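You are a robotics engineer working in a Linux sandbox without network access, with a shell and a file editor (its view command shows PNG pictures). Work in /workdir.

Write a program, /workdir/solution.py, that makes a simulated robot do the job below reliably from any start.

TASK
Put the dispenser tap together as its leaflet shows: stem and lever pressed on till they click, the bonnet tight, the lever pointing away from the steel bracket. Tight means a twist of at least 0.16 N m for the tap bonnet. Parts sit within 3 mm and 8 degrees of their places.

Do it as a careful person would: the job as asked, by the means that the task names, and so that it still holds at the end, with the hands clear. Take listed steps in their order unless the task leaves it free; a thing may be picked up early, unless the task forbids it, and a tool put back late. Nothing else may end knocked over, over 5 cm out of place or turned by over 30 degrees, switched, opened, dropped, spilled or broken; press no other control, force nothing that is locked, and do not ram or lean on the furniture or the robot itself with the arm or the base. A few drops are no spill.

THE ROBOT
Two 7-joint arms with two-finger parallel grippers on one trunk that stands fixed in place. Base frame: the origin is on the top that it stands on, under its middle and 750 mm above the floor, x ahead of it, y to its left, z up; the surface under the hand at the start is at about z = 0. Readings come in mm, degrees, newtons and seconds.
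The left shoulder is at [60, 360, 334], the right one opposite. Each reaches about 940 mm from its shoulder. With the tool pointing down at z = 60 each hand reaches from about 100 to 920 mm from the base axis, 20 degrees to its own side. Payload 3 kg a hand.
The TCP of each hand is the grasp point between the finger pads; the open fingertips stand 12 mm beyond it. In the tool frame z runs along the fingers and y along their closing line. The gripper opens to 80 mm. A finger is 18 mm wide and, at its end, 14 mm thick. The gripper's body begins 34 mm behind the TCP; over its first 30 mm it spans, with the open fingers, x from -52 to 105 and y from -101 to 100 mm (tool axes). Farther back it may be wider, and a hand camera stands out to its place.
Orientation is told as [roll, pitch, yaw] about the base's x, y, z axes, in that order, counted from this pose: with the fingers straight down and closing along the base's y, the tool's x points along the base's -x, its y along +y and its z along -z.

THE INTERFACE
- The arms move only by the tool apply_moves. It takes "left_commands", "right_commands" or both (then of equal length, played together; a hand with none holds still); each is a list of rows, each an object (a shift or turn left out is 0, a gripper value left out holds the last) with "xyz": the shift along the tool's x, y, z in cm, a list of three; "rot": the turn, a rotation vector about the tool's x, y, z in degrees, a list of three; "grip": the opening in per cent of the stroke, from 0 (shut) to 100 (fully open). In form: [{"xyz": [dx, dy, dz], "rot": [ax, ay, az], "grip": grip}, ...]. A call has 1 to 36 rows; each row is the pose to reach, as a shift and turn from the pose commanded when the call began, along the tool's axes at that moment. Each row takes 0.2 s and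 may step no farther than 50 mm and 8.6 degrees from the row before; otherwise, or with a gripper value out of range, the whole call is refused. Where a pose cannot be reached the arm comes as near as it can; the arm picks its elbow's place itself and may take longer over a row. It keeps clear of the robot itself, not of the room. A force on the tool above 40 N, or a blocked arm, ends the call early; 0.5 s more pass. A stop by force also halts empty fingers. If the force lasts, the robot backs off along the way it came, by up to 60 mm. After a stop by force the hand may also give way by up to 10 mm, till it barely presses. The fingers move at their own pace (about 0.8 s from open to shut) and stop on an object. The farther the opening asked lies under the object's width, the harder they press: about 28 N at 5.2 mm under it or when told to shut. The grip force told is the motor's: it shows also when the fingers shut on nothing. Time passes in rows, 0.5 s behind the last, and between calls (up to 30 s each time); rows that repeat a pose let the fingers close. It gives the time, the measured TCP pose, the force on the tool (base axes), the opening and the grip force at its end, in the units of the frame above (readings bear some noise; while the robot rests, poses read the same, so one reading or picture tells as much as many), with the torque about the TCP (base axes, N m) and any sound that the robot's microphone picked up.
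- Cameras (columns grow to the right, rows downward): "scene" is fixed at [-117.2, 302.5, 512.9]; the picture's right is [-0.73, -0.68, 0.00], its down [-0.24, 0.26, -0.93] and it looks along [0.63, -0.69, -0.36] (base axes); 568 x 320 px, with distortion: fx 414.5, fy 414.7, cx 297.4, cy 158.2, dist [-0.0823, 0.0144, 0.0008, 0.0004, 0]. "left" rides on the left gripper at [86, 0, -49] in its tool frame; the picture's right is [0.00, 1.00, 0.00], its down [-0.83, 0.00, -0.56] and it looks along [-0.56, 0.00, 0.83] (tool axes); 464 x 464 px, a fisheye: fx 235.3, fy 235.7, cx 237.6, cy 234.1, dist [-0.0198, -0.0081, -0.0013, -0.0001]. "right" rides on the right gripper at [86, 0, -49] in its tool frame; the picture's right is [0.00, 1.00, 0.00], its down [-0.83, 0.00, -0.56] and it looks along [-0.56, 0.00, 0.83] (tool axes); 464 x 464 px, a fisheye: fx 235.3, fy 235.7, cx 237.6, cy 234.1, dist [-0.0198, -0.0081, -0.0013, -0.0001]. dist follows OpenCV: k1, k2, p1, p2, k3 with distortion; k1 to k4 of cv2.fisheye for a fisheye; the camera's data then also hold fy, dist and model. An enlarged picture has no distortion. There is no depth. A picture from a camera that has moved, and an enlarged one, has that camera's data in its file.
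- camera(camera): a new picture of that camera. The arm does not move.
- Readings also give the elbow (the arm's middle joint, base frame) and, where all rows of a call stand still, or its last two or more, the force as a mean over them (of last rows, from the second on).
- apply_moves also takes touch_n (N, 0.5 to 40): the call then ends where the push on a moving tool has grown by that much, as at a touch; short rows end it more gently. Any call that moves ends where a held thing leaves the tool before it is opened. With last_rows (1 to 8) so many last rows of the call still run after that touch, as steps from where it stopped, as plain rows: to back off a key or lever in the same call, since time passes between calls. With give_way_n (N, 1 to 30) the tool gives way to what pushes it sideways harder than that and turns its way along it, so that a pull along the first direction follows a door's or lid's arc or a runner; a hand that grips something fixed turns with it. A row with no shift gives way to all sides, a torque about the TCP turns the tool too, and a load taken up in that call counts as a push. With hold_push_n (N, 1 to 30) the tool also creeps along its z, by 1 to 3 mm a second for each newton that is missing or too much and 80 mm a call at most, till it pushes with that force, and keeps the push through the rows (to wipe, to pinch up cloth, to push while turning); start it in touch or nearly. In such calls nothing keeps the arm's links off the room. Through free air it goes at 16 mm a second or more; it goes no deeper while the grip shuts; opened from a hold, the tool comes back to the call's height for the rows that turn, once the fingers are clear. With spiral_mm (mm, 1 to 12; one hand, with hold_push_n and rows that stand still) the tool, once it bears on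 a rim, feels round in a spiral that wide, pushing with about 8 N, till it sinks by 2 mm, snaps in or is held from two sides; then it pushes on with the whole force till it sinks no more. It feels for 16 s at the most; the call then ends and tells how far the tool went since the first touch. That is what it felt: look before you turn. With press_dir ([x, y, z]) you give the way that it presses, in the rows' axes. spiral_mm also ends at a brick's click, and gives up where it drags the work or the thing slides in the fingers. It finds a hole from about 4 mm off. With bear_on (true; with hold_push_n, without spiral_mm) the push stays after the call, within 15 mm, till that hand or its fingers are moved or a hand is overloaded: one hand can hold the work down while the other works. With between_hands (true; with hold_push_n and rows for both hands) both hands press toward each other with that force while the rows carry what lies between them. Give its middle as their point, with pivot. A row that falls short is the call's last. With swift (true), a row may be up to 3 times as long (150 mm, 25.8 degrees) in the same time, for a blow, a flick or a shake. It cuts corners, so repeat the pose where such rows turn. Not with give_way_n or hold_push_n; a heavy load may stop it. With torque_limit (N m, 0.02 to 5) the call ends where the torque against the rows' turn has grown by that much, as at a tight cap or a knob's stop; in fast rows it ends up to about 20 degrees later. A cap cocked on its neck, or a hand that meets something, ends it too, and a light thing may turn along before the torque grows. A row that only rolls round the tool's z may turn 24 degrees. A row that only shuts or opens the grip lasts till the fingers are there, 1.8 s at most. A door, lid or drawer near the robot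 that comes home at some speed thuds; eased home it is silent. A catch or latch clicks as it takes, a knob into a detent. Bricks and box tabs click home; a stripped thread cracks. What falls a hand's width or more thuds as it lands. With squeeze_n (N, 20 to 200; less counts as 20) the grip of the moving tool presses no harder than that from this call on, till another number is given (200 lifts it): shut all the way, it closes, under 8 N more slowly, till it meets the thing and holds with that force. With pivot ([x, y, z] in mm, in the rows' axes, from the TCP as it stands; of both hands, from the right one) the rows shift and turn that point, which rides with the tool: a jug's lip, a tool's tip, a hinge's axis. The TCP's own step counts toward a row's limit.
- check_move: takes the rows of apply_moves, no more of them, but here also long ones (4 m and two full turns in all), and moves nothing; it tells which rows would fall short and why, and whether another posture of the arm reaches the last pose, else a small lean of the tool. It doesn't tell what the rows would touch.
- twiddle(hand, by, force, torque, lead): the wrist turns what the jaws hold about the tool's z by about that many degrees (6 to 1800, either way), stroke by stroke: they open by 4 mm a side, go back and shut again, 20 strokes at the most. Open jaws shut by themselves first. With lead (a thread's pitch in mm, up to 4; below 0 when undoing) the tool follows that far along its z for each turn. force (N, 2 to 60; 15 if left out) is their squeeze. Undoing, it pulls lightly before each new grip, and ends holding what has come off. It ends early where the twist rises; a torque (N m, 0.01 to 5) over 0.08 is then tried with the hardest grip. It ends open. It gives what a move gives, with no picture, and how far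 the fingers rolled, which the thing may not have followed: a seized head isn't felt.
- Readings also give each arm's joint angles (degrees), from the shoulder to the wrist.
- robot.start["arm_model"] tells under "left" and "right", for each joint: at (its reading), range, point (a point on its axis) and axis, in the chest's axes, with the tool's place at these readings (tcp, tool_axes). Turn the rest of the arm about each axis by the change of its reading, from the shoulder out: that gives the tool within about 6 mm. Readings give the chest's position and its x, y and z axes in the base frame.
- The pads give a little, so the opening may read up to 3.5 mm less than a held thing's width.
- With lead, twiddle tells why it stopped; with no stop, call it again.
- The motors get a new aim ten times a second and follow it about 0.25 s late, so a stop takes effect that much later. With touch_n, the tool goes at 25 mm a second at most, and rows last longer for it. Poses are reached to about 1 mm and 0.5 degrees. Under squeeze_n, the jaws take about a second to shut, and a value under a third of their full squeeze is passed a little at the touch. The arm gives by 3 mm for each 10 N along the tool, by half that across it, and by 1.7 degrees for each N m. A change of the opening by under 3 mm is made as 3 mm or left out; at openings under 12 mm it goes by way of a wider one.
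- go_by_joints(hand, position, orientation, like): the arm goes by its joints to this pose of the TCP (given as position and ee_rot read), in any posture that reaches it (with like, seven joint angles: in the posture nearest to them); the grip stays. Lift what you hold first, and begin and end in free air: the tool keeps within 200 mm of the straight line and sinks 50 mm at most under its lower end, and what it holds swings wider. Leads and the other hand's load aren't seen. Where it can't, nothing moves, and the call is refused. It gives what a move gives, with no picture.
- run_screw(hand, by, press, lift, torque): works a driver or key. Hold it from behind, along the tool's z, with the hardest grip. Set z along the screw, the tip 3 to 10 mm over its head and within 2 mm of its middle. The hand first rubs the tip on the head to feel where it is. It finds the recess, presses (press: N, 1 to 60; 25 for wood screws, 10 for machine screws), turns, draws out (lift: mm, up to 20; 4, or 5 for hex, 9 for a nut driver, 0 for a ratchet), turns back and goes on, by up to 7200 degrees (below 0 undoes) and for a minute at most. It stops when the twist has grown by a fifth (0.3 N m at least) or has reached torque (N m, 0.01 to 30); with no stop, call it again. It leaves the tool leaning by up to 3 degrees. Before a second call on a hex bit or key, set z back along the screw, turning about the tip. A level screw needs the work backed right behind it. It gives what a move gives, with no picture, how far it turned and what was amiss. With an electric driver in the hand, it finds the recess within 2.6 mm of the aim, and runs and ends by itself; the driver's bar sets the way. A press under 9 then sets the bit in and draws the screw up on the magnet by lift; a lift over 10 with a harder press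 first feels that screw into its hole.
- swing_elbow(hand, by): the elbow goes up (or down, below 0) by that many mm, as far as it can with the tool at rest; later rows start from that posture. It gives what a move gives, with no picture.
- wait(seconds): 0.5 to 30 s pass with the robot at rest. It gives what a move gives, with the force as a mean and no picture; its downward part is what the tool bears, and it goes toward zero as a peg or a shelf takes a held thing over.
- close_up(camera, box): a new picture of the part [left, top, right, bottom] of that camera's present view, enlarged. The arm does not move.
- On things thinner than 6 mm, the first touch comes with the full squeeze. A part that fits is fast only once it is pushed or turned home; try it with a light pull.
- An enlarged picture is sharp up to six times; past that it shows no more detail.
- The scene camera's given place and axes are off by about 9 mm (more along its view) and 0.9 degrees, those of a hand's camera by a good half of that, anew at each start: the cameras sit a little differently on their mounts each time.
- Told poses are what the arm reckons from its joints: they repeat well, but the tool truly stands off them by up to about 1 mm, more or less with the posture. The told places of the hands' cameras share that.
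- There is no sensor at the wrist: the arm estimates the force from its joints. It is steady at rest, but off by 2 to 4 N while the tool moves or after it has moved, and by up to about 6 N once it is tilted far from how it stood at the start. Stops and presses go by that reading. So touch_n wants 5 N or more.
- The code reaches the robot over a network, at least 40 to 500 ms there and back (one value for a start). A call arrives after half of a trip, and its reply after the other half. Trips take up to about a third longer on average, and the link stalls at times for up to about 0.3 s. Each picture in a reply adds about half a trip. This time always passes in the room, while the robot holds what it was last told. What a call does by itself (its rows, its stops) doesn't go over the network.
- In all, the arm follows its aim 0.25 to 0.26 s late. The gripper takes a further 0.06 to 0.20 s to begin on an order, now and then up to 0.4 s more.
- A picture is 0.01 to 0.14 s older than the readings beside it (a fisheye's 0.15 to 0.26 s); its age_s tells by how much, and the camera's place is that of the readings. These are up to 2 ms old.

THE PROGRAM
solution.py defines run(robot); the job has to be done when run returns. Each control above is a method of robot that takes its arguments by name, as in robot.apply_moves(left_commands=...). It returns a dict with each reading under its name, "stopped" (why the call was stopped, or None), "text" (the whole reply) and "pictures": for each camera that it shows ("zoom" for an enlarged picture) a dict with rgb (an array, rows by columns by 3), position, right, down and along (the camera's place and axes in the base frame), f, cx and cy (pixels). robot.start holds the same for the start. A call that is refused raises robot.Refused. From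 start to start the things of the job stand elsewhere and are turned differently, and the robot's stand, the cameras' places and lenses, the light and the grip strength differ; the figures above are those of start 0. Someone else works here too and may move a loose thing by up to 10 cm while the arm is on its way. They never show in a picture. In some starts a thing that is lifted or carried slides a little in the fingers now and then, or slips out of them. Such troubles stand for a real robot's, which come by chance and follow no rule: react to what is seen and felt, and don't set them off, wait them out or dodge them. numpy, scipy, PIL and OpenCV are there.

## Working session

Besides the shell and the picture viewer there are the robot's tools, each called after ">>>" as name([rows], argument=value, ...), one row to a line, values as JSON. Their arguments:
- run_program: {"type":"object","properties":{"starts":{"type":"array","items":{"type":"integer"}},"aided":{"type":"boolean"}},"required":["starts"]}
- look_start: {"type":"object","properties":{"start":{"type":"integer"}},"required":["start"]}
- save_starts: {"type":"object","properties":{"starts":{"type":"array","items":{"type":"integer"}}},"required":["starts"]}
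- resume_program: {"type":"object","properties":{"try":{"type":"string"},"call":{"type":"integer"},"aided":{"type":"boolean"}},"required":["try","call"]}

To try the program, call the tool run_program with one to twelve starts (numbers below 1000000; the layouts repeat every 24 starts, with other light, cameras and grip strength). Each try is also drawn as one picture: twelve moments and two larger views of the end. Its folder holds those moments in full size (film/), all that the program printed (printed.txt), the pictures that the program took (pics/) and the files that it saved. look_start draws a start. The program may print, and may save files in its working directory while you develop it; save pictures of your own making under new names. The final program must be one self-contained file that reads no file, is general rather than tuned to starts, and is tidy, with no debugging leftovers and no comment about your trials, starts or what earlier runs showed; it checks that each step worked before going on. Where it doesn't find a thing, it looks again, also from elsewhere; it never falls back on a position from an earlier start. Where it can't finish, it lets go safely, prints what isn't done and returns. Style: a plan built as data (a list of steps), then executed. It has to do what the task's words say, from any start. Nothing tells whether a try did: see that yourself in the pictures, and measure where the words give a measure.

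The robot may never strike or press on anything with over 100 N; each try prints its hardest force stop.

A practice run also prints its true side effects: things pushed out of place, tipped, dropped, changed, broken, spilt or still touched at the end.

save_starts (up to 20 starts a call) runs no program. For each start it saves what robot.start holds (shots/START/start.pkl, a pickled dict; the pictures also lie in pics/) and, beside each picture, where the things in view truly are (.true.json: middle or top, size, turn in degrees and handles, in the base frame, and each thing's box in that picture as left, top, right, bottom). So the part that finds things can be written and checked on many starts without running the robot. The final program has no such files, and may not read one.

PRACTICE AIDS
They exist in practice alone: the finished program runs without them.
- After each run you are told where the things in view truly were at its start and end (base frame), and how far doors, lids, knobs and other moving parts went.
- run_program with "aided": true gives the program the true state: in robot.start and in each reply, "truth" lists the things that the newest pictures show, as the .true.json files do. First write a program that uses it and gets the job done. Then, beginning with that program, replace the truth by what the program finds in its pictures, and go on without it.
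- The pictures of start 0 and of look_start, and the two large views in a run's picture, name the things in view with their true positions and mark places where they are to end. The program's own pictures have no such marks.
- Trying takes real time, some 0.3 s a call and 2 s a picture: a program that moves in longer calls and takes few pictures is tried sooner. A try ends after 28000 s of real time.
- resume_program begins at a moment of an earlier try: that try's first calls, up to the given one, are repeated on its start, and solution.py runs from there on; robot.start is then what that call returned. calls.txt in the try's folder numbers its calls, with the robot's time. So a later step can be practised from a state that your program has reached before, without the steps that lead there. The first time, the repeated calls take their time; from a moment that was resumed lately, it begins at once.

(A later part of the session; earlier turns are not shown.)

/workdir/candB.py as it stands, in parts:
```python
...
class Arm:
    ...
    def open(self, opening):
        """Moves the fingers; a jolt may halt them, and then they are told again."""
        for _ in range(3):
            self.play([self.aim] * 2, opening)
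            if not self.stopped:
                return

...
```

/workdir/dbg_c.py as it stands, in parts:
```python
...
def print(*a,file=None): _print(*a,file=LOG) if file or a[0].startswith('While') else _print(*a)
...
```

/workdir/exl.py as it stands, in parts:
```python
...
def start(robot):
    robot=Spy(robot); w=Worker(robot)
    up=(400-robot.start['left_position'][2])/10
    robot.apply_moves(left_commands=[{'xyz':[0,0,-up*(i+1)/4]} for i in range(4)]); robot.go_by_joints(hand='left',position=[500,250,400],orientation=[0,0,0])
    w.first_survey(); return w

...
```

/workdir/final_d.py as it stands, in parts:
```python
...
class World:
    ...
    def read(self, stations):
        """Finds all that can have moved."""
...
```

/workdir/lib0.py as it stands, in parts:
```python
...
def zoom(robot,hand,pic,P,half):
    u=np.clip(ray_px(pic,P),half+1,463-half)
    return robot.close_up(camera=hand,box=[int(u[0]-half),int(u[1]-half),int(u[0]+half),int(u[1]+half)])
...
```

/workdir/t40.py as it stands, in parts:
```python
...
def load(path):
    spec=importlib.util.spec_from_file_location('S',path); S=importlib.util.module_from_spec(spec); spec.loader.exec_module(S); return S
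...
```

>>> run_program(starts=[224,225,226,227,228,229,230,231,232,233,234,235])

```text
start 224: the program ran to its end; ended at 516 s after 396 calls; force stops 0; side effects: none; picture: runs/070_start224/film.png
truly, at the start (base frame, mm): seal cup middle [218.0, -575.0, 10.0], turned -53.0 degrees; tap spring middle [513.0, -417.0, 6.0], turned 151.0 degrees; valve stem middle [435.0, -292.0, 6.0], turned 148.0 degrees; tap bonnet middle [294.0, -358.0, 10.0], turned 75.0 degrees; blue tap lever middle [374.0, -503.0, 20.0], turned 19.0 degrees; mill spindle middle [403.0, -95.0, 68.0], turned -90.0 degrees; tap parts board middle [348.0, -495.0, 13.0], turned -90.0 degrees; mill spring middle [403.0, 13.0, 20.0], turned -90.0 degrees; spring collar middle [403.0, -41.0, 18.0], turned -90.0 degrees; grind ring middle [406.0, 67.0, 21.0], turned -90.0 degrees; thumb nut middle [346.0, 9.0, 21.0], turned -90.0 degrees; thumb nut middle [346.0, -44.0, 21.0], turned -90.0 degrees; domed nut middle [346.0, -98.0, 23.0], turned -90.0 degrees; cone burr middle [342.0, 65.0, 23.0], turned -90.0 degrees; mill parts board middle [348.0, -15.0, 11.0], turned -90.0 degrees; crank knob middle [290.0, -70.0, 29.0], turned -90.0 degrees
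truly, at the end (base frame, mm): tap spring middle [338.0, -317.0, 74.0], turned 135.0 degrees; valve stem middle [338.0, -315.0, 77.0], turned -101.0 degrees; tap bonnet middle [338.0, -315.0, 73.0], turned 52.0 degrees; blue tap lever middle [323.0, -315.0, 93.0], turned -90.0 degrees; mill spindle middle [403.0, -95.0, 68.0], turned -90.0 degrees; domed nut middle [346.0, -98.0, 23.0], turned -90.0 degrees; crank knob middle [290.0, -70.0, 29.0], turned -90.0 degrees; hand mill leaflet middle [642.0, 230.0, 133.0], turned -90.0 degrees; thumb nut middle [346.0, -44.0, 21.0], turned -90.0 degrees; spring collar middle [403.0, -41.0, 18.0], turned -90.0 degrees; mill parts board middle [348.0, -15.0, 11.0], turned -90.0 degrees; thumb nut middle [346.0, 9.0, 21.0], turned -90.0 degrees; mill spring middle [403.0, 13.0, 20.0], turned -90.0 degrees; tap parts board middle [348.0, -495.0, 13.0], turned -90.0 degrees; mill case middle [333.0, 200.0, 69.0], turned -90.0 degrees; mill crank middle [288.0, 30.0, 25.0], turned -90.0 degrees
The tap is assembled.

start 225: the program ran to its end; ended at 721 s after 563 calls; force stops 1, the hardest at 40 N; side effects: none; picture: runs/070_start225/film.png
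truly, at the start (base frame, mm): seal cup middle [447.0, -576.0, 10.0], turned -83.0 degrees; tap spring middle [268.0, -531.0, 20.0], turned -52.0 degrees; valve stem middle [458.0, -460.0, 6.0], turned 1.0 degrees; tap bonnet middle [178.0, -600.0, 10.0], turned 75.0 degrees; blue tap lever middle [321.0, -579.0, 16.0], turned 80.0 degrees; grind ring middle [406.0, -33.0, 21.0], turned -90.0 degrees; mill spring middle [403.0, -87.0, 20.0], turned -90.0 degrees; hand mill leaflet middle [642.0, 130.0, 133.0], turned -90.0 degrees; mill spindle middle [403.0, -195.0, 68.0], turned -90.0 degrees; cone burr middle [342.0, -35.0, 23.0], turned -90.0 degrees; spring collar middle [403.0, -141.0, 18.0], turned -90.0 degrees; thumb nut middle [346.0, -91.0, 21.0], turned -90.0 degrees; mill case middle [333.0, 100.0, 69.0], turned -90.0 degrees; thumb nut middle [346.0, -144.0, 21.0], turned -90.0 degrees; mill parts board middle [348.0, -115.0, 11.0], turned -90.0 degrees; mill crank middle [288.0, -69.0, 25.0], turned -90.0 degrees
truly, at the end (base frame, mm): seal cup middle [339.0, -415.0, 56.0], turned 75.0 degrees; valve stem middle [338.0, -415.0, 77.0], turned -129.0 degrees; tap bonnet middle [338.0, -415.0, 73.0], turned -81.0 degrees; blue tap lever middle [323.0, -415.0, 93.0], turned -90.0 degrees; mill spindle middle [403.0, -195.0, 68.0], turned -90.0 degrees; domed nut middle [346.0, -198.0, 23.0], turned -90.0 degrees; crank knob middle [290.0, -170.0, 29.0], turned -90.0 degrees; thumb nut middle [346.0, -144.0, 21.0], turned -90.0 degrees; spring collar middle [403.0, -141.0, 18.0], turned -90.0 degrees; thumb nut middle [346.0, -91.0, 21.0], turned -90.0 degrees; mill parts board middle [348.0, -115.0, 11.0], turned -90.0 degrees; mill spring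 middle [403.0, -87.0, 20.0], turned -90.0 degrees; mill crank middle [288.0, -69.0, 25.0], turned -90.0 degrees; cone burr middle [342.0, -35.0, 23.0], turned -90.0 degrees; hand mill leaflet middle [642.0, 130.0, 133.0], turned -90.0 degrees; grind ring middle [406.0, -33.0, 21.0], turned -90.0 degrees
While trying to put the seal cup into the body: the seal cup is not in the fingers
While trying to put the seal cup into the body: the seal cup does not sit in the tap
The tap is assembled.

start 226: the program ran to its end; ended at 520 s after 398 calls; force stops 0; side effects: none; picture: runs/070_start226/film.png
truly, at the start (base frame, mm): seal cup middle [298.0, -503.0, 10.0], turned 128.0 degrees; tap spring middle [318.0, -339.0, 20.0], turned -43.0 degrees; valve stem middle [157.0, -232.0, 6.0], turned 133.0 degrees; tap bonnet middle [235.0, -441.0, 10.0], turned 28.0 degrees; blue tap lever middle [420.0, -439.0, 6.0], turned 169.0 degrees; mill spindle middle [403.0, 5.0, 68.0], turned -90.0 degrees; dispenser tap leaflet middle [581.0, -241.0, 133.0], turned -82.0 degrees; spring collar middle [403.0, 59.0, 18.0], turned -90.0 degrees; domed nut middle [346.0, 2.0, 23.0], turned -90.0 degrees; mill spring middle [403.0, 113.0, 20.0], turned -90.0 degrees; thumb nut middle [346.0, 56.0, 21.0], turned -90.0 degrees; mill parts board middle [348.0, 85.0, 11.0], turned -90.0 degrees; thumb nut middle [346.0, 109.0, 21.0], turned -90.0 degrees; crank knob middle [290.0, 30.0, 29.0], turned -90.0 degrees; grind ring middle [406.0, 167.0, 21.0], turned -90.0 degrees; tap parts board middle [357.0, -377.0, 13.0], turned -99.0 degrees
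truly, at the end (base frame, mm): tap spring middle [339.0, -214.0, 74.0], turned -5.0 degrees; tap bonnet middle [338.0, -215.0, 73.0], turned 36.0 degrees; blue tap lever middle [323.0, -214.0, 93.0], turned -90.0 degrees; dispenser tap leaflet middle [581.0, -241.0, 133.0], turned -82.0 degrees; tap parts board middle [357.0, -377.0, 13.0], turned -99.0 degrees; hand mill leaflet middle [642.0, 330.0, 133.0], turned -90.0 degrees; mill spindle middle [403.0, 5.0, 68.0], turned -90.0 degrees; domed nut middle [346.0, 2.0, 23.0], turned -90.0 degrees; crank knob middle [290.0, 30.0, 29.0], turned -90.0 degrees; mill case middle [333.0, 300.0, 69.0], turned -90.0 degrees; grind ring middle [406.0, 167.0, 21.0], turned -90.0 degrees; mill spring middle [403.0, 113.0, 20.0], turned -90.0 degrees; thumb nut middle [346.0, 56.0, 21.0], turned -90.0 degrees; cone burr middle [342.0, 165.0, 23.0], turned -90.0 degrees; spring collar middle [403.0, 59.0, 18.0], turned -90.0 degrees; thumb nut middle [346.0, 109.0, 21.0], turned -90.0 degrees
The tap is assembled.

start 227: the program ran to its end; ended at 1423 s after 977 calls; force stops 0; side effects: none; picture: runs/070_start227/film.png
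truly, at the start (base frame, mm): seal cup middle [241.0, -334.0, 10.0], turned -15.0 degrees; tap spring middle [223.0, -575.0, 20.0], turned -99.0 degrees; valve stem middle [462.0, -468.0, 6.0], turned -64.0 degrees; tap bonnet middle [338.0, -361.0, 12.0], turned 70.0 degrees; blue tap lever middle [455.0, -524.0, 6.0], turned 66.0 degrees; mill spindle middle [403.0, -95.0, 68.0], turned -90.0 degrees; tap parts board middle [248.0, -503.0, 13.0], turned -65.0 degrees; dispenser tap leaflet middle [623.0, -368.0, 133.0], turned -85.0 degrees; spring collar middle [403.0, -41.0, 18.0], turned -90.0 degrees; mill spring middle [403.0, 13.0, 20.0], turned -90.0 degrees; domed nut middle [346.0, -98.0, 23.0], turned -90.0 degrees; thumb nut middle [346.0, -44.0, 21.0], turned -90.0 degrees; grind ring middle [406.0, 67.0, 21.0], turned -90.0 degrees; thumb nut middle [346.0, 9.0, 21.0], turned -90.0 degrees; mill parts board middle [348.0, -15.0, 11.0], turned -90.0 degrees; crank knob middle [290.0, -70.0, 29.0], turned -90.0 degrees
truly, at the end (base frame, mm): valve stem middle [339.0, -315.0, 77.0], turned -78.0 degrees; tap bonnet middle [338.0, -315.0, 73.0], turned 78.0 degrees; blue tap lever middle [323.0, -315.0, 93.0], turned -90.0 degrees; mill spindle middle [403.0, -95.0, 68.0], turned -90.0 degrees; domed nut middle [346.0, -98.0, 23.0], turned -90.0 degrees; crank knob middle [290.0, -70.0, 29.0], turned -90.0 degrees; hand mill leaflet middle [642.0, 230.0, 133.0], turned -90.0 degrees; thumb nut middle [346.0, -44.0, 21.0], turned -90.0 degrees; spring collar middle [403.0, -41.0, 18.0], turned -90.0 degrees; dispenser tap leaflet middle [623.0, -368.0, 133.0], turned -85.0 degrees; mill parts board middle [348.0, -15.0, 11.0], turned -90.0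 degrees; thumb nut middle [346.0, 9.0, 21.0], turned -90.0 degrees; mill spring middle [403.0, 13.0, 20.0], turned -90.0 degrees; mill case middle [333.0, 200.0, 69.0], turned -90.0 degrees; mill crank middle [288.0, 31.0, 25.0], turned -90.0 degrees; tap parts board middle [247.0, -502.0, 13.0], turned -66.0 degrees
While trying to put the lever on the stem, pointing away from the bracket: the lever is not in the fingers
While trying to put the lever on the stem, pointing away from the bracket: the lever is not in the fingers
While trying to put the lever on the stem, pointing away from the bracket: the lever is not where it was
While trying to put the lever on the stem, pointing away from the bracket: the lever is not in the fingers
While trying to put the lever on the stem, pointing away from the bracket: the lever is not in the fingers
While trying to put the lever on the stem, pointing away from the bracket: the lever is not in the fingers
While trying to put the lever on the stem, pointing away from the bracket: the lever is not in the fingers
The tap is assembled.

start 228: the program ran to its end; ended at 1020 s after 623 calls; force stops 0; side effects: none; picture: runs/070_start228/film.png
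truly, at the start (base frame, mm): seal cup middle [405.0, -179.0, 10.0], turned -180.0 degrees; tap spring middle [231.0, -212.0, 6.0], turned 132.0 degrees; valve stem middle [490.0, -363.0, 6.0], turned -100.0 degrees; tap bonnet middle [402.0, -428.0, 19.0], turned 159.0 degrees; blue tap lever middle [262.0, -459.0, 10.0], turned 97.0 degrees; mill spindle middle [403.0, 5.0, 68.0], turned -90.0 degrees; dispenser tap leaflet middle [636.0, -307.0, 133.0], turned -91.0 degrees; spring collar middle [403.0, 59.0, 18.0], turned -90.0 degrees; domed nut middle [346.0, 2.0, 23.0], turned -90.0 degrees; tap parts board middle [331.0, -433.0, 13.0], turned -89.0 degrees; thumb nut middle [346.0, 56.0, 21.0], turned -90.0 degrees; mill spring middle [403.0, 113.0, 20.0], turned -90.0 degrees; crank knob middle [290.0, 30.0, 29.0], turned -90.0 degrees; mill parts board middle [348.0, 85.0, 11.0], turned -90.0 degrees; thumb nut middle [346.0, 109.0, 21.0], turned -90.0 degrees; grind ring middle [406.0, 167.0, 21.0], turned -90.0 degrees
truly, at the end (base frame, mm): seal cup middle [339.0, -214.0, 56.0], turned 169.0 degrees; valve stem middle [338.0, -214.0, 77.0], turned -32.0 degrees; tap bonnet middle [338.0, -215.0, 73.0], turned 134.0 degrees; blue tap lever middle [323.0, -214.0, 93.0], turned -90.0 degrees; hand mill leaflet middle [642.0, 330.0, 133.0], turned -90.0 degrees; mill spindle middle [403.0, 5.0, 68.0], turned -90.0 degrees; tap parts board middle [331.0, -433.0, 13.0], turned -89.0 degrees; dispenser tap leaflet middle [636.0, -307.0, 133.0], turned -91.0 degrees; domed nut middle [346.0, 2.0, 23.0], turned -90.0 degrees; crank knob middle [290.0, 30.0, 29.0], turned -90.0 degrees; mill case middle [333.0, 300.0, 69.0], turned -90.0 degrees;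 grind ring middle [406.0, 167.0, 21.0], turned -90.0 degrees; mill spring middle [403.0, 113.0, 20.0], turned -90.0 degrees; thumb nut middle [346.0, 56.0, 21.0], turned -90.0 degrees; cone burr middle [342.0, 165.0, 23.0], turned -90.0 degrees; spring collar middle [403.0, 59.0, 18.0], turned -90.0 degrees
While trying to put the stem into the seal cup: the stem is not in the fingers
While trying to put the stem into the seal cup: the stem is not in the fingers
While trying to put the spring over the stem: the spring is not where it was
While trying to put the spring over the stem: the spring is not in the fingers
The tap is assembled.

start 229: the program ran to its end; ended at 1767 s after 1097 calls; force stops 0; side effects: mill knob tipped; mill knob was pushed out of place; picture: runs/070_start229/film.png
truly, at the start (base frame, mm): seal cup middle [236.0, -264.0, 10.0], turned -133.0 degrees; tap spring middle [300.0, -515.0, 6.0], turned -139.0 degrees; valve stem middle [412.0, -242.0, 6.0], turned 175.0 degrees; tap bonnet middle [439.0, -496.0, 10.0], turned -41.0 degrees; blue tap lever middle [258.0, -411.0, 6.0], turned -116.0 degrees; mill spindle middle [403.0, 5.0, 68.0], turned -90.0 degrees; dispenser tap leaflet middle [596.0, -290.0, 133.0], turned -94.0 degrees; spring collar middle [403.0, 59.0, 18.0], turned -90.0 degrees; domed nut middle [346.0, 2.0, 23.0], turned -90.0 degrees; mill spring middle [403.0, 113.0, 20.0], turned -90.0 degrees; thumb nut middle [346.0, 56.0, 21.0], turned -90.0 degrees; tap parts board middle [348.0, -395.0, 13.0], turned -90.0 degrees; thumb nut middle [346.0, 109.0, 21.0], turned -90.0 degrees; mill parts board middle [348.0, 85.0, 11.0], turned -90.0 degrees; grind ring middle [406.0, 167.0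, 21.0], turned -90.0 degrees; crank knob middle [290.0, 30.0, 29.0], turned -90.0 degrees
truly, at the end (base frame, mm): seal cup middle [338.0, -214.0, 56.0], turned -52.0 degrees; tap spring middle [338.0, -216.0, 74.0], turned -79.0 degrees; valve stem middle [338.0, -214.0, 77.0], turned -91.0 degrees; tap bonnet middle [295.0, 22.0, 24.0], turned 45.0 degrees; blue tap lever middle [258.0, -411.0, 6.0], turned -116.0 degrees; tap parts board middle [348.0, -395.0, 13.0], turned -90.0 degrees; dispenser tap leaflet middle [596.0, -290.0, 133.0], turned -94.0 degrees; hand mill leaflet middle [642.0, 330.0, 133.0], turned -90.0 degrees; mill spindle middle [403.0, 5.0, 68.0], turned -90.0 degrees; domed nut middle [347.0, 2.0, 23.0], turned -89.0 degrees; mill case middle [333.0, 300.0, 69.0], turned -90.0 degrees; grind ring middle [406.0, 167.0, 21.0], turned -90.0 degrees; mill spring middle [403.0, 113.0, 20.0], turned -90.0 degrees; thumb nut middle [346.0, 56.0, 21.0], turned -90.0 degrees; cone burr middle [342.0, 165.0, 23.0], turned -90.0 degrees; spring collar middle [403.0, 59.0, 18.0], turned -90.0 degrees
While trying to put the bonnet on the body: the bonnet is not in the fingers
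While trying to put the bonnet on the body: the bonnet is not to be seen
While trying to put the bonnet on the body: the bonnet is not to be seen
While trying to put the bonnet on the body: the bonnet is not to be seen
While trying to put the bonnet on the body: the bonnet is not in the fingers
While trying to put the bonnet on the body: the bonnet is not to be seen
While trying to put the bonnet on the body: the bonnet is not where it was
While trying to put the bonnet on the body: the bonnet is not to be seen
While trying to put the bonnet on the body: the bonnet is not to be seen
While trying to put the bonnet on the body: the bonnet is not in the fingers
While trying to put the bonnet on the body: the bonnet is not to be seen
While trying to put the bonnet on the body: the bonnet is not to be seen
While trying to put the bonnet on the body: the bonnet is not to be seen
While trying to put the bonnet on the body: the bonnet is not in the fingers
Not done: put the bonnet on the body; screw the bonnet tight; put the lever on the stem, pointing away from the bracket; press the lever till it clicks

start 230: the program ran to its end; ended at 601 s after 444 calls; force stops 0; side effects: none; picture: runs/070_start230/film.png
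truly, at the start (base frame, mm): seal cup middle [372.0, -508.0, 10.0], turned -160.0 degrees; tap spring middle [263.0, -251.0, 6.0], turned 86.0 degrees; valve stem middle [252.0, -431.0, 6.0], turned -59.0 degrees; tap bonnet middle [242.0, -340.0, 10.0], turned 165.0 degrees; blue tap lever middle [448.0, -470.0, 6.0], turned 165.0 degrees; tap parts board middle [371.0, -384.0, 13.0], turned -84.0 degrees; dispenser tap leaflet middle [610.0, -320.0, 133.0], turned -90.0 degrees; mill spindle middle [403.0, 5.0, 68.0], turned -90.0 degrees; spring collar middle [403.0, 59.0, 18.0], turned -90.0 degrees; mill spring middle [403.0, 113.0, 20.0], turned -90.0 degrees; hand mill leaflet middle [642.0, 330.0, 133.0], turned -90.0 degrees; grind ring middle [406.0, 167.0, 21.0], turned -90.0 degrees; domed nut middle [346.0, 2.0, 23.0], turned -90.0 degrees; thumb nut middle [346.0, 56.0, 21.0], turned -90.0 degrees; thumb nut middle [346.0, 109.0, 21.0], turned -90.0 degrees; mill parts board middle [348.0, 85.0, 11.0], turned -90.0 degrees
truly, at the end (base frame, mm): tap bonnet middle [338.0, -215.0, 73.0], turned -46.0 degrees; blue tap lever middle [323.0, -214.0, 93.0], turned -90.0 degrees; tap parts board middle [357.0, -381.0, 13.0], turned -91.0 degrees; hand mill leaflet middle [642.0, 330.0, 133.0], turned -90.0 degrees; dispenser tap leaflet middle [610.0, -320.0, 133.0], turned -90.0 degrees; mill spindle middle [403.0, 5.0, 68.0], turned -90.0 degrees; domed nut middle [346.0, 2.0, 23.0], turned -90.0 degrees; crank knob middle [290.0, 30.0, 29.0], turned -90.0 degrees; mill case middle [333.0, 300.0, 69.0], turned -90.0 degrees; grind ring middle [406.0, 167.0, 21.0], turned -90.0 degrees; mill spring middle [403.0, 113.0, 20.0], turned -90.0 degrees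; thumb nut middle [346.0, 56.0, 21.0], turned -90.0 degrees; cone burr middle [342.0, 165.0, 23.0], turned -90.0 degrees; spring collar middle [403.0, 59.0, 18.0], turned -90.0 degrees; thumb nut middle [346.0, 109.0, 21.0], turned -90.0 degrees; mill parts board middle [348.0, 85.0, 11.0], turned -90.0 degrees
The tap is assembled.

start 231: the program ran to its end; ended at 701 s after 451 calls; force stops 0; side effects: none; picture: runs/070_start231/film.png
truly, at the start (base frame, mm): seal cup middle [417.0, -382.0, 10.0], turned 98.0 degrees; tap spring middle [452.0, -232.0, 6.0], turned 79.0 degrees; valve stem middle [448.0, -270.0, 6.0], turned -126.0 degrees; tap bonnet middle [389.0, -504.0, 10.0], turned 6.0 degrees; blue tap lever middle [228.0, -359.0, 20.0], turned 47.0 degrees; mill spindle middle [403.0, 5.0, 68.0], turned -90.0 degrees; dispenser tap leaflet middle [629.0, -257.0, 133.0], turned -88.0 degrees; spring collar middle [403.0, 59.0, 18.0], turned -90.0 degrees; domed nut middle [346.0, 2.0, 23.0], turned -90.0 degrees; thumb nut middle [346.0, 56.0, 21.0], turned -90.0 degrees; tap parts board middle [254.0, -369.0, 13.0], turned -115.0 degrees; mill spring middle [403.0, 113.0, 20.0], turned -90.0 degrees; crank knob middle [290.0, 30.0, 29.0], turned -90.0 degrees; mill parts board middle [348.0, 85.0, 11.0], turned -90.0 degrees; thumb nut middle [346.0, 109.0, 21.0], turned -90.0 degrees; grind ring middle [406.0, 167.0, 21.0], turned -90.0 degrees
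truly, at the end (base frame, mm): seal cup middle [338.0, -215.0, 56.0], turned 150.0 degrees; tap spring middle [339.0, -215.0, 74.0], turned 131.0 degrees; valve stem middle [338.0, -215.0, 77.0], turned -104.0 degrees; tap bonnet middle [338.0, -215.0, 73.0], turned 81.0 degrees; blue tap lever middle [323.0, -215.0, 93.0], turned -90.0 degrees; tap parts board middle [254.0, -369.0, 13.0], turned -115.0 degrees; hand mill leaflet middle [642.0, 330.0, 133.0], turned -90.0 degrees; mill spindle middle [403.0, 5.0, 68.0], turned -90.0 degrees; dispenser tap leaflet middle [629.0, -257.0, 133.0], turned -88.0 degrees; domed nut middle [346.0, 2.0, 23.0], turned -90.0 degrees; crank knob middle [290.0, 30.0, 29.0], turned -90.0 degrees; mill case middle [333.0, 300.0, 69.0], turned -90.0 degrees; grind ring middle [406.0, 167.0, 21.0], turned -90.0 degrees; mill spring middle [403.0, 113.0, 20.0], turned -90.0 degrees; thumb nut middle [346.0, 56.0, 21.0], turned -90.0 degrees; cone burr middle [342.0, 165.0, 23.0], turned -90.0 degrees
While trying to put the seal cup into the body: the seal cup is not where it was
The tap is assembled.

start 232: the program ran to its end; ended at 557 s after 469 calls; force stops 0; side effects: none; picture: runs/070_start232/film.png
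truly, at the start (base frame, mm): seal cup middle [279.0, -174.0, 10.0], turned 60.0 degrees; tap spring middle [449.0, -449.0, 6.0], turned 170.0 degrees; valve stem middle [401.0, -292.0, 6.0], turned -19.0 degrees; tap bonnet middle [209.0, -291.0, 24.0], turned -17.0 degrees; blue tap lever middle [442.0, -391.0, 6.0], turned -46.0 degrees; mill spindle middle [403.0, 5.0, 68.0], turned -90.0 degrees; spring collar middle [403.0, 59.0, 18.0], turned -90.0 degrees; tap parts board middle [254.0, -356.0, 13.0], turned -82.0 degrees; mill spring middle [403.0, 113.0, 20.0], turned -90.0 degrees; domed nut middle [346.0, 2.0, 23.0], turned -90.0 degrees; thumb nut middle [346.0, 56.0, 21.0], turned -90.0 degrees; dispenser tap leaflet middle [616.0, -295.0, 133.0], turned -87.0 degrees; grind ring middle [406.0, 167.0, 21.0], turned -90.0 degrees; thumb nut middle [346.0, 109.0, 21.0], turned -90.0 degrees; mill parts board middle [348.0, 85.0, 11.0], turned -90.0 degrees; crank knob middle [290.0, 30.0, 29.0], turned -90.0 degrees
truly, at the end (base frame, mm): tap spring middle [339.0, -214.0, 74.0], turned 133.0 degrees; valve stem middle [339.0, -215.0, 77.0], turned -72.0 degrees; tap bonnet middle [338.0, -215.0, 73.0], turned 125.0 degrees; blue tap lever middle [323.0, -215.0, 93.0], turned -91.0 degrees; tap parts board middle [254.0, -356.0, 13.0], turned -82.0 degrees; hand mill leaflet middle [642.0, 330.0, 133.0], turned -90.0 degrees; dispenser tap leaflet middle [616.0, -295.0, 133.0], turned -87.0 degrees; mill spindle middle [403.0, 5.0, 68.0], turned -90.0 degrees; domed nut middle [346.0, 2.0, 23.0], turned -90.0 degrees; crank knob middle [290.0, 30.0, 29.0], turned -90.0 degrees; mill case middle [333.0, 300.0, 69.0], turned -90.0 degrees; grind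 ring middle [406.0, 167.0, 21.0], turned -90.0 degrees; mill spring middle [403.0, 113.0, 20.0], turned -90.0 degrees; thumb nut middle [346.0, 56.0, 21.0], turned -90.0 degrees; cone burr middle [342.0, 165.0, 23.0], turned -90.0 degrees; spring collar middle [403.0, 59.0, 18.0], turned -90.0 degrees
The tap is assembled.

start 233: the program ran to its end; ended at 499 s after 375 calls; force stops 0; side effects: none; picture: runs/070_start233/film.png
truly, at the start (base frame, mm): seal cup middle [376.0, -460.0, 10.0], turned 117.0 degrees; tap spring middle [477.0, -285.0, 6.0], turned 28.0 degrees; valve stem middle [341.0, -501.0, 6.0], turned 27.0 degrees; tap bonnet middle [339.0, -337.0, 10.0], turned -163.0 degrees; blue tap lever middle [293.0, -436.0, 10.0], turned 169.0 degrees; tap parts board middle [253.0, -354.0, 13.0], turned -61.0 degrees; dispenser tap leaflet middle [621.0, -243.0, 133.0], turned -89.0 degrees; mill spindle middle [403.0, 5.0, 68.0], turned -90.0 degrees; spring collar middle [403.0, 59.0, 18.0], turned -90.0 degrees; mill spring middle [403.0, 113.0, 20.0], turned -90.0 degrees; hand mill leaflet middle [642.0, 330.0, 133.0], turned -90.0 degrees; grind ring middle [406.0, 167.0, 21.0], turned -90.0 degrees; domed nut middle [346.0, 2.0, 23.0], turned -90.0 degrees; thumb nut middle [346.0, 56.0, 21.0], turned -90.0 degrees
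truly, at the end (base frame, mm): tap spring middle [337.0, -216.0, 74.0], turned 141.0 degrees; tap bonnet middle [338.0, -215.0, 73.0], turned -148.0 degrees; blue tap lever middle [322.0, -215.0, 93.0], turned -90.0 degrees; tap parts board middle [253.0, -354.0, 13.0], turned -61.0 degrees; hand mill leaflet middle [642.0, 330.0, 133.0], turned -90.0 degrees; dispenser tap leaflet middle [621.0, -243.0, 133.0], turned -89.0 degrees; mill spindle middle [403.0, 5.0, 68.0], turned -90.0 degrees; domed nut middle [346.0, 2.0, 23.0], turned -90.0 degrees; crank knob middle [290.0, 30.0, 29.0], turned -90.0 degrees; mill case middle [333.0, 300.0, 69.0], turned -90.0 degrees; grind ring middle [406.0, 167.0, 21.0], turned -90.0 degrees; mill spring middle [403.0, 113.0, 20.0], turned -90.0 degrees; thumb nut middle [346.0, 56.0, 21.0], turned -90.0 degrees; cone burr middle [342.0, 165.0, 23.0], turned -90.0 degrees; spring collar middle [403.0, 59.0, 18.0], turned -90.0 degrees; thumb nut middle [346.0, 109.0, 21.0], turned -90.0 degrees
The tap is assembled.

start 234: the program ran to its end; ended at 845 s after 470 calls; force stops 0; side effects: none; picture: runs/070_start234/film.png
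truly, at the start (base frame, mm): seal cup middle [416.0, -250.0, 10.0], turned 121.0 degrees; tap spring middle [452.0, -306.0, 6.0], turned 17.0 degrees; valve stem middle [502.0, -493.0, 6.0], turned -42.0 degrees; tap bonnet middle [455.0, -356.0, 10.0], turned 55.0 degrees; blue tap lever middle [394.0, -483.0, 10.0], turned -169.0 degrees; dispenser tap leaflet middle [601.0, -229.0, 133.0], turned -88.0 degrees; tap parts board middle [348.0, -395.0, 13.0], turned -90.0 degrees; mill spindle middle [403.0, 5.0, 68.0], turned -90.0 degrees; spring collar middle [403.0, 59.0, 18.0], turned -90.0 degrees; domed nut middle [346.0, 2.0, 23.0], turned -90.0 degrees; thumb nut middle [346.0, 56.0, 21.0], turned -90.0 degrees; mill spring middle [403.0, 113.0, 20.0], turned -90.0 degrees; crank knob middle [290.0, 30.0, 29.0], turned -90.0 degrees; thumb nut middle [346.0, 109.0, 21.0], turned -90.0 degrees; mill parts board middle [348.0, 85.0, 11.0], turned -90.0 degrees; grind ring middle [406.0, 167.0, 21.0], turned -90.0 degrees
truly, at the end (base frame, mm): seal cup middle [338.0, -215.0, 56.0], turned 142.0 degrees; tap spring middle [339.0, -214.0, 74.0], turned -152.0 degrees; valve stem middle [338.0, -215.0, 77.0], turned -48.0 degrees; tap bonnet middle [338.0, -215.0, 73.0], turned 40.0 degrees; blue tap lever middle [323.0, -215.0, 93.0], turned -90.0 degrees; tap parts board middle [348.0, -395.0, 13.0], turned -90.0 degrees; dispenser tap leaflet middle [601.0, -229.0, 133.0], turned -88.0 degrees; hand mill leaflet middle [642.0, 330.0, 133.0], turned -90.0 degrees; mill spindle middle [403.0, 5.0, 68.0], turned -90.0 degrees; domed nut middle [346.0, 2.0, 23.0], turned -90.0 degrees; crank knob middle [290.0, 30.0, 29.0], turned -90.0 degrees;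 mill case middle [333.0, 300.0, 69.0], turned -90.0 degrees; grind ring middle [406.0, 167.0, 21.0], turned -90.0 degrees; mill spring middle [403.0, 113.0, 20.0], turned -90.0 degrees; thumb nut middle [346.0, 56.0, 21.0], turned -90.0 degrees; cone burr middle [342.0, 165.0, 23.0], turned -90.0 degrees
The tap is assembled.

start 235: the program ran to its end; ended at 598 s after 441 calls; force stops 0; side effects: none; picture: runs/070_start235/film.png
truly, at the start (base frame, mm): seal cup middle [223.0, -265.0, 10.0], turned 140.0 degrees; tap spring middle [361.0, -506.0, 20.0], turned -78.0 degrees; valve stem middle [217.0, -522.0, 6.0], turned -17.0 degrees; tap bonnet middle [420.0, -424.0, 10.0], turned -34.0 degrees; blue tap lever middle [256.0, -604.0, 6.0], turned 140.0 degrees; dispenser tap leaflet middle [567.0, -390.0, 133.0], turned -91.0 degrees; tap parts board middle [310.0, -490.0, 13.0], turned -88.0 degrees; mill spindle middle [353.0, -95.0, 68.0], turned -90.0 degrees; spring collar middle [353.0, -41.0, 18.0], turned -90.0 degrees; mill spring middle [353.0, 13.0, 20.0], turned -90.0 degrees; domed nut middle [296.0, -98.0, 23.0], turned -90.0 degrees; grind ring middle [356.0, 67.0, 21.0], turned -90.0 degrees; thumb nut middle [296.0, -44.0, 21.0], turned -90.0 degrees; hand mill leaflet middle [592.0, 230.0, 133.0], turned -90.0 degrees; thumb nut middle [296.0, 9.0, 21.0], turned -90.0 degrees; mill parts board middle [298.0, -15.0, 11.0], turned -90.0 degrees
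truly, at the end (base frame, mm): tap spring middle [289.0, -315.0, 74.0], turned -159.0 degrees; tap bonnet middle [288.0, -315.0, 73.0], turned 98.0 degrees; blue tap lever middle [273.0, -315.0, 93.0], turned -90.0 degrees; mill spindle middle [353.0, -95.0, 68.0], turned -90.0 degrees; domed nut middle [296.0, -98.0, 23.0], turned -90.0 degrees; hand mill leaflet middle [592.0, 230.0, 133.0], turned -90.0 degrees; crank knob middle [240.0, -70.0, 29.0], turned -90.0 degrees; dispenser tap leaflet middle [567.0, -390.0, 133.0], turned -91.0 degrees; thumb nut middle [296.0, -44.0, 21.0], turned -90.0 degrees; spring collar middle [353.0, -41.0, 18.0], turned -90.0 degrees; mill parts board middle [298.0, -15.0, 11.0], turned -90.0 degrees; thumb nut middle [296.0, 9.0, 21.0], turned -90.0 degrees; mill spring middle [353.0, 13.0, 20.0], turned -90.0 degrees; tap parts board middle [310.0, -486.0, 13.0], turned -90.0 degrees; mill crank middle [238.0, 31.0, 25.0], turned -90.0 degrees; mill case middle [283.0, 200.0, 69.0], turned -90.0 degrees
The tap is assembled.
```

```bash
cd /workdir && cmp solution.py final_d.py && awk '{d=$2-p; p=$2; printf "%s:%s%.0f ", $1, substr($4,1,2), $2} END{print ""}' runs/070_start229/calls.txt | fold -w 220 | sed -n 10,20p; ls runs/070_start229/film
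```

```text
218:ap337 219:go338 220:go340 221:go342 222:ap343 223:cl343 224:ap345 225:cl345 226:ap347 227:ap348 228:ap350 229:ap351 230:cl351 231:ap354 232:go360 233:go364 234:go367 235:go369 236:go371 237:ap372 238:go374 239:go376 
240:go379 241:ca379 242:cl379 243:cl380 244:cl380 245:cl380 246:cl380 247:cl380 248:go382 249:go384 250:ca384 251:cl384 252:cl385 253:cl385 254:cl385 255:cl385 256:cl386 257:go387 258:go389 259:ca389 260:cl389 261:cl389 
262:cl390 263:cl390 264:cl390 265:cl390 266:ap421 267:go422 268:go424 269:ca424 270:cl424 271:cl424 272:cl425 273:cl425 274:cl425 275:cl425 276:go427 277:ca427 278:cl427 279:cl428 280:cl428 281:cl428 282:cl428 283:cl428 
284:go430 285:go432 286:ca433 287:cl433 288:cl433 289:cl433 290:cl433 291:cl434 292:cl434 293:ap466 294:go468 295:ap469 296:cl470 297:ap472 298:go473 299:go476 300:ap478 301:cl478 302:ap481 303:go483 304:go485 305:go487 
306:ca487 307:cl487 308:cl487 309:cl487 310:cl488 311:cl488 312:cl488 313:go490 314:go492 315:ca492 316:cl492 317:cl492 318:cl493 319:cl493 320:cl493 321:cl493 322:go495 323:go497 324:ca497 325:cl497 326:cl497 327:cl497 
328:cl498 329:cl498 330:cl498 331:ap529 332:go531 333:go532 334:ca532 335:cl533 336:cl533 337:cl533 338:cl533 339:cl533 340:cl534 341:go536 342:ca536 343:cl536 344:cl536 345:cl536 346:cl536 347:cl537 348:cl537 349:go539 
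350:go540 351:ca540 352:cl541 353:cl541 354:cl541 355:cl541 356:cl541 357:cl542 358:ap573 359:go575 360:go576 361:go578 362:go580 363:ap581 364:cl581 365:ap583 366:go586 367:go587 368:go589 369:go591 370:go592 371:ap594 
372:cl594 373:ap596 374:go599 375:go601 376:go602 377:ca602 378:cl603 379:cl603 380:cl603 381:cl603 382:cl604 383:cl604 384:go606 385:go608 386:ca608 387:cl608 388:cl608 389:cl608 390:cl608 391:cl609 392:cl609 393:go611 
394:go612 395:ca612 396:cl613 397:cl613 398:cl613 399:cl613 400:cl613 401:cl614 402:ap645 403:go646 404:go648 405:ca648 406:cl648 407:cl648 408:cl649 409:cl649 410:cl649 411:cl649 412:go651 413:ca651 414:cl652 415:cl652 
416:cl652 417:cl652 418:cl652 419:cl652 420:go654 421:go656 422:ca656 423:cl656 424:cl656 425:cl657 426:cl657 427:cl657 428:cl657 429:ap688 430:go690 431:ap691 432:cl692 433:ap694 434:go695 435:go698 436:ap700 437:cl700 
438:ap703 439:go704 440:go706 441:go708 442:go709 443:ca710 444:cl710 445:cl710 446:cl710 447:cl710 448:cl710 449:cl711 450:go713 451:go714 452:ca715 453:cl715 454:cl715 455:cl715 456:cl716 457:cl716 458:cl716 459:go718 
00_0s.png
01_52s.png
02_86s.png
03_154s.png
04_214s.png
05_297s.png
06_529s.png
07_795s.png
08_1090s.png
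09_1279s.png
10_1496s.png
11_1767s.png
```

View /workdir/runs/070_start229/film.png

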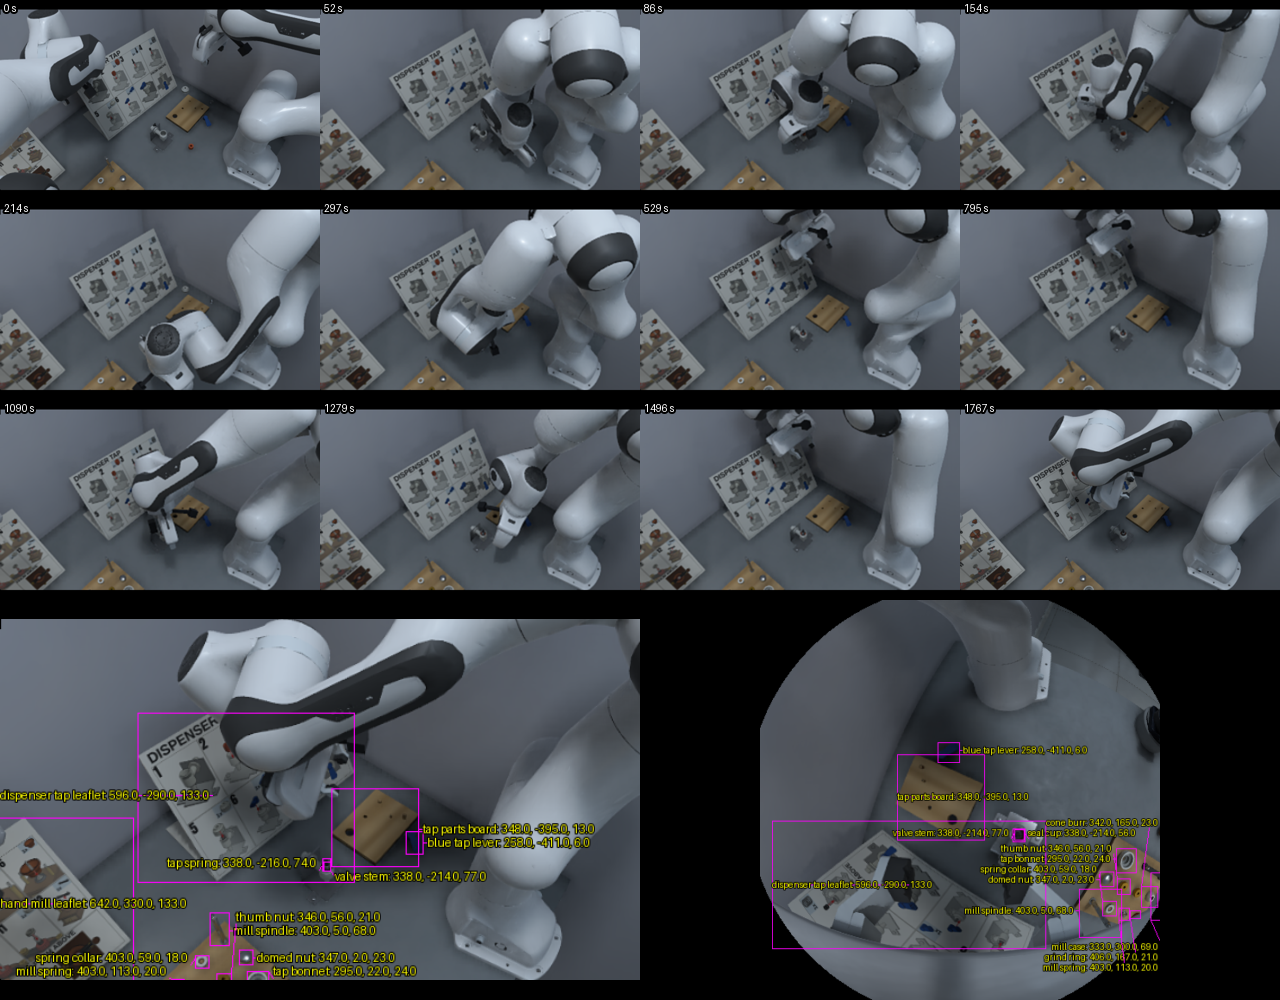

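```bash
cd /workdir && cat > solution.py <<'E'
def run(robot):
    print("\n".join(l for l in robot.start["text"].splitlines() if not l.startswith(("left", "chest"))))
E
python3 - <<'E'
import json,glob
for f in sorted(glob.glob('/workdir/runs/070_start229/pics/*zoom.json'),key=lambda f:int(f.split('/')[-1].split('_')[0])):
    n=int(f.split('/')[-1].split('_')[0])
    if 240<n<290: j=json.load(open(f)); print(n,j['position'],j['along'])
E
```

```text
251 [246.1, -215.6, 159.1] [0.7461, 0.0013, -0.6658]
258 [362.2, -394.5, 64.9] [0.4167, -0.7707, -0.4822]
260 [366.2, -402.7, 44.0] [0.4168, -0.7705, -0.4822]
265 [372.3, -410.6, 24.8] [0.4134, -0.7714, -0.4838]
280 [369.7, -171.5, 400.5] [-0.1004, -0.1684, -0.9806]
281 [369.7, -171.5, 400.5] [-0.1004, -0.1684, -0.9806]
282 [369.7, -171.5, 400.5] [-0.1004, -0.1683, -0.9806]
283 [369.7, -171.5, 400.5] [-0.1003, -0.1683, -0.9806]
284 [369.7, -171.5, 400.5] [-0.1003, -0.1683, -0.9806]
285 [369.7, -171.5, 400.5] [-0.1002, -0.1684, -0.9806]
289 [239.8, -300.9, 409.8] [0.2375, -0.0722, -0.9688]
```

>>> resume_program(try="070_start229", call=236)

```text
start 229: the program ran to its end; ended at 370 s after 0 calls; force stops 0; side effects: none; picture: runs/071_start229/film.png
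truly, at the start (base frame, mm): seal cup middle [236.0, -264.0, 10.0], turned -133.0 degrees; tap spring middle [300.0, -515.0, 6.0], turned -139.0 degrees; valve stem middle [412.0, -242.0, 6.0], turned 175.0 degrees; tap bonnet middle [439.0, -496.0, 10.0], turned -41.0 degrees; blue tap lever middle [258.0, -411.0, 6.0], turned -116.0 degrees; mill spindle middle [403.0, 5.0, 68.0], turned -90.0 degrees; dispenser tap leaflet middle [596.0, -290.0, 133.0], turned -94.0 degrees; spring collar middle [403.0, 59.0, 18.0], turned -90.0 degrees; domed nut middle [346.0, 2.0, 23.0], turned -90.0 degrees; mill spring middle [403.0, 113.0, 20.0], turned -90.0 degrees; thumb nut middle [346.0, 56.0, 21.0], turned -90.0 degrees; tap parts board middle [348.0, -395.0, 13.0], turned -90.0 degrees; thumb nut middle [346.0, 109.0, 21.0], turned -90.0 degrees; mill parts board middle [348.0, 85.0, 11.0], turned -90.0 degrees; grind ring middle [406.0, 167.0, 21.0], turned -90.0 degrees; crank knob middle [290.0, 30.0, 29.0], turned -90.0 degrees
truly, at the end (base frame, mm): valve stem middle [338.0, -214.0, 77.0], turned -87.0 degrees; tap bonnet middle [552.0, 85.0, 10.0], turned 109.0 degrees; blue tap lever middle [258.0, -411.0, 6.0], turned -116.0 degrees; mill spindle middle [403.0, 5.0, 68.0], turned -90.0 degrees; crank knob middle [290.0, 30.0, 29.0], turned -90.0 degrees; domed nut middle [346.0, 2.0, 23.0], turned -90.0 degrees; thumb nut middle [346.0, 56.0, 21.0], turned -90.0 degrees; thumb nut middle [346.0, 109.0, 21.0], turned -90.0 degrees; spring collar middle [403.0, 59.0, 18.0], turned -90.0 degrees; mill crank middle [288.0, 131.0, 25.0], turned -90.0 degrees; mill parts board middle [348.0, 85.0, 11.0], turned -90.0 degrees; mill spring middle [403.0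, 113.0, 20.0], turned -90.0 degrees; cone burr middle [342.0, 165.0, 23.0], turned -90.0 degrees; grind ring middle [406.0, 167.0, 21.0], turned -90.0 degrees; hand mill leaflet middle [642.0, 330.0, 133.0], turned -90.0 degrees; mill case middle [333.0, 300.0, 69.0], turned -90.0 degrees
clock: 369.9
right_position: [284.1, -13.7, 299.7]
right_ee_rot: [33.9, 33.7, -68.2]
right_wrist_force: [1.8, -1.0, 1.5]
right_torque: [-0.3, -0.02, 0.55]
right_opening: 0.0
right_grip_force: 24.8
right_joint angles: [27.4, -24.0, 8.8, 164.4, -77.7, -21.5, -159.0]
right_elbow: [5.9, -374.0, 656.1]
```

```bash
cd /workdir && cp final_d.py solution.py && cat > t64.py <<'E'
import glob,re,sys,numpy as np
np.set_printoptions(suppress=True,precision=0,linewidth=200)
trips=[];drops=[]
for f in sorted(glob.glob('runs/0*_start*/log.txt')):
    r=int(f[5:8])
    if not eval(sys.argv[1]): continue
    L=open(f).read().splitlines(); held=False; cur=[]; ty=None; part=None; pend=None; lastp=None
    for l in L:
        m=re.match(r'SURVEY tap \[(.*?)\]',l)
        if m: ty=float(m[1].split()[1])
        m=re.match(r'  o\d+ held (\D+) mid',l)
        if m: held=True; part=m[1]
        if l.startswith(('LET_GO','While')):
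            if l.startswith('While') and held and 'not in the fingers' in l: pend=(part,lastp)
            held=False
        if pend:
            m=re.match(r'    (\D+) mid \[(.*?)\]',l)
            if m and m[1]==pend[0]:
                p=np.array(m[2].split(),float); drops.append((pend[1][2],np.linalg.norm((p-pend[1])[:2]),part,f[5:17])); pend=None
        m=re.match(r'#\d+ t\d+ (\w\w).*?\[(.*?)\]',l)
        if m:
            p=np.array(m[2].split(),float); lastp=p
            if m[1]=='go' and held: cur.append(p)
            elif cur: c=np.array(cur); trips.append((c[:,2].max(),(c[:,1]-ty).max(),len(c),part,f[5:17])); cur=[]
a=np.array([t[:3] for t in trips]); print(len(a),'trips; z max pct',np.percentile(a[:,0],(25,50,75,90,95,99)),'dy',np.percentile(a[:,1],(25,50,75,90,95,99)),'legs',np.percentile(a[:,2],(25,50,75,90,95,99)))
for p in sorted({t[3] for t in trips}):
    b=np.array([t[:3] for t in trips if t[3]==p]); print(p,len(b),np.percentile(b[:,0],(50,75,90,99)),np.percentile(b[:,1],(50,75,90,99)))
for d in sorted(drops): print('drop z %.0f went %.0f %s %s'%d)
E
python3 t64.py "r>=44"
```

```text
Traceback (most recent call last):
  File "/workdir/t64.py", line 24, in <module>
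    elif cur: c=np.array(cur); trips.append((c[:,2].max(),(c[:,1]-ty).max(),len(c),part,f[5:17])); cur=[]
                                                           ~~~~~~^~~
TypeError: unsupported operand type(s) for -: 'float' and 'NoneType'
```

```bash
cd /workdir && cmp solution.py final_d.py && echo same && wc -l solution.py && ls runs | tail -15 && python3 vf.py 070
```

```text
same
2257 solution.py
068_start216
069_start216
070_start224
070_start225
070_start226
070_start227
070_start228
070_start229
070_start230
070_start231
070_start232
070_start233
070_start234
070_start235
071_start229
```

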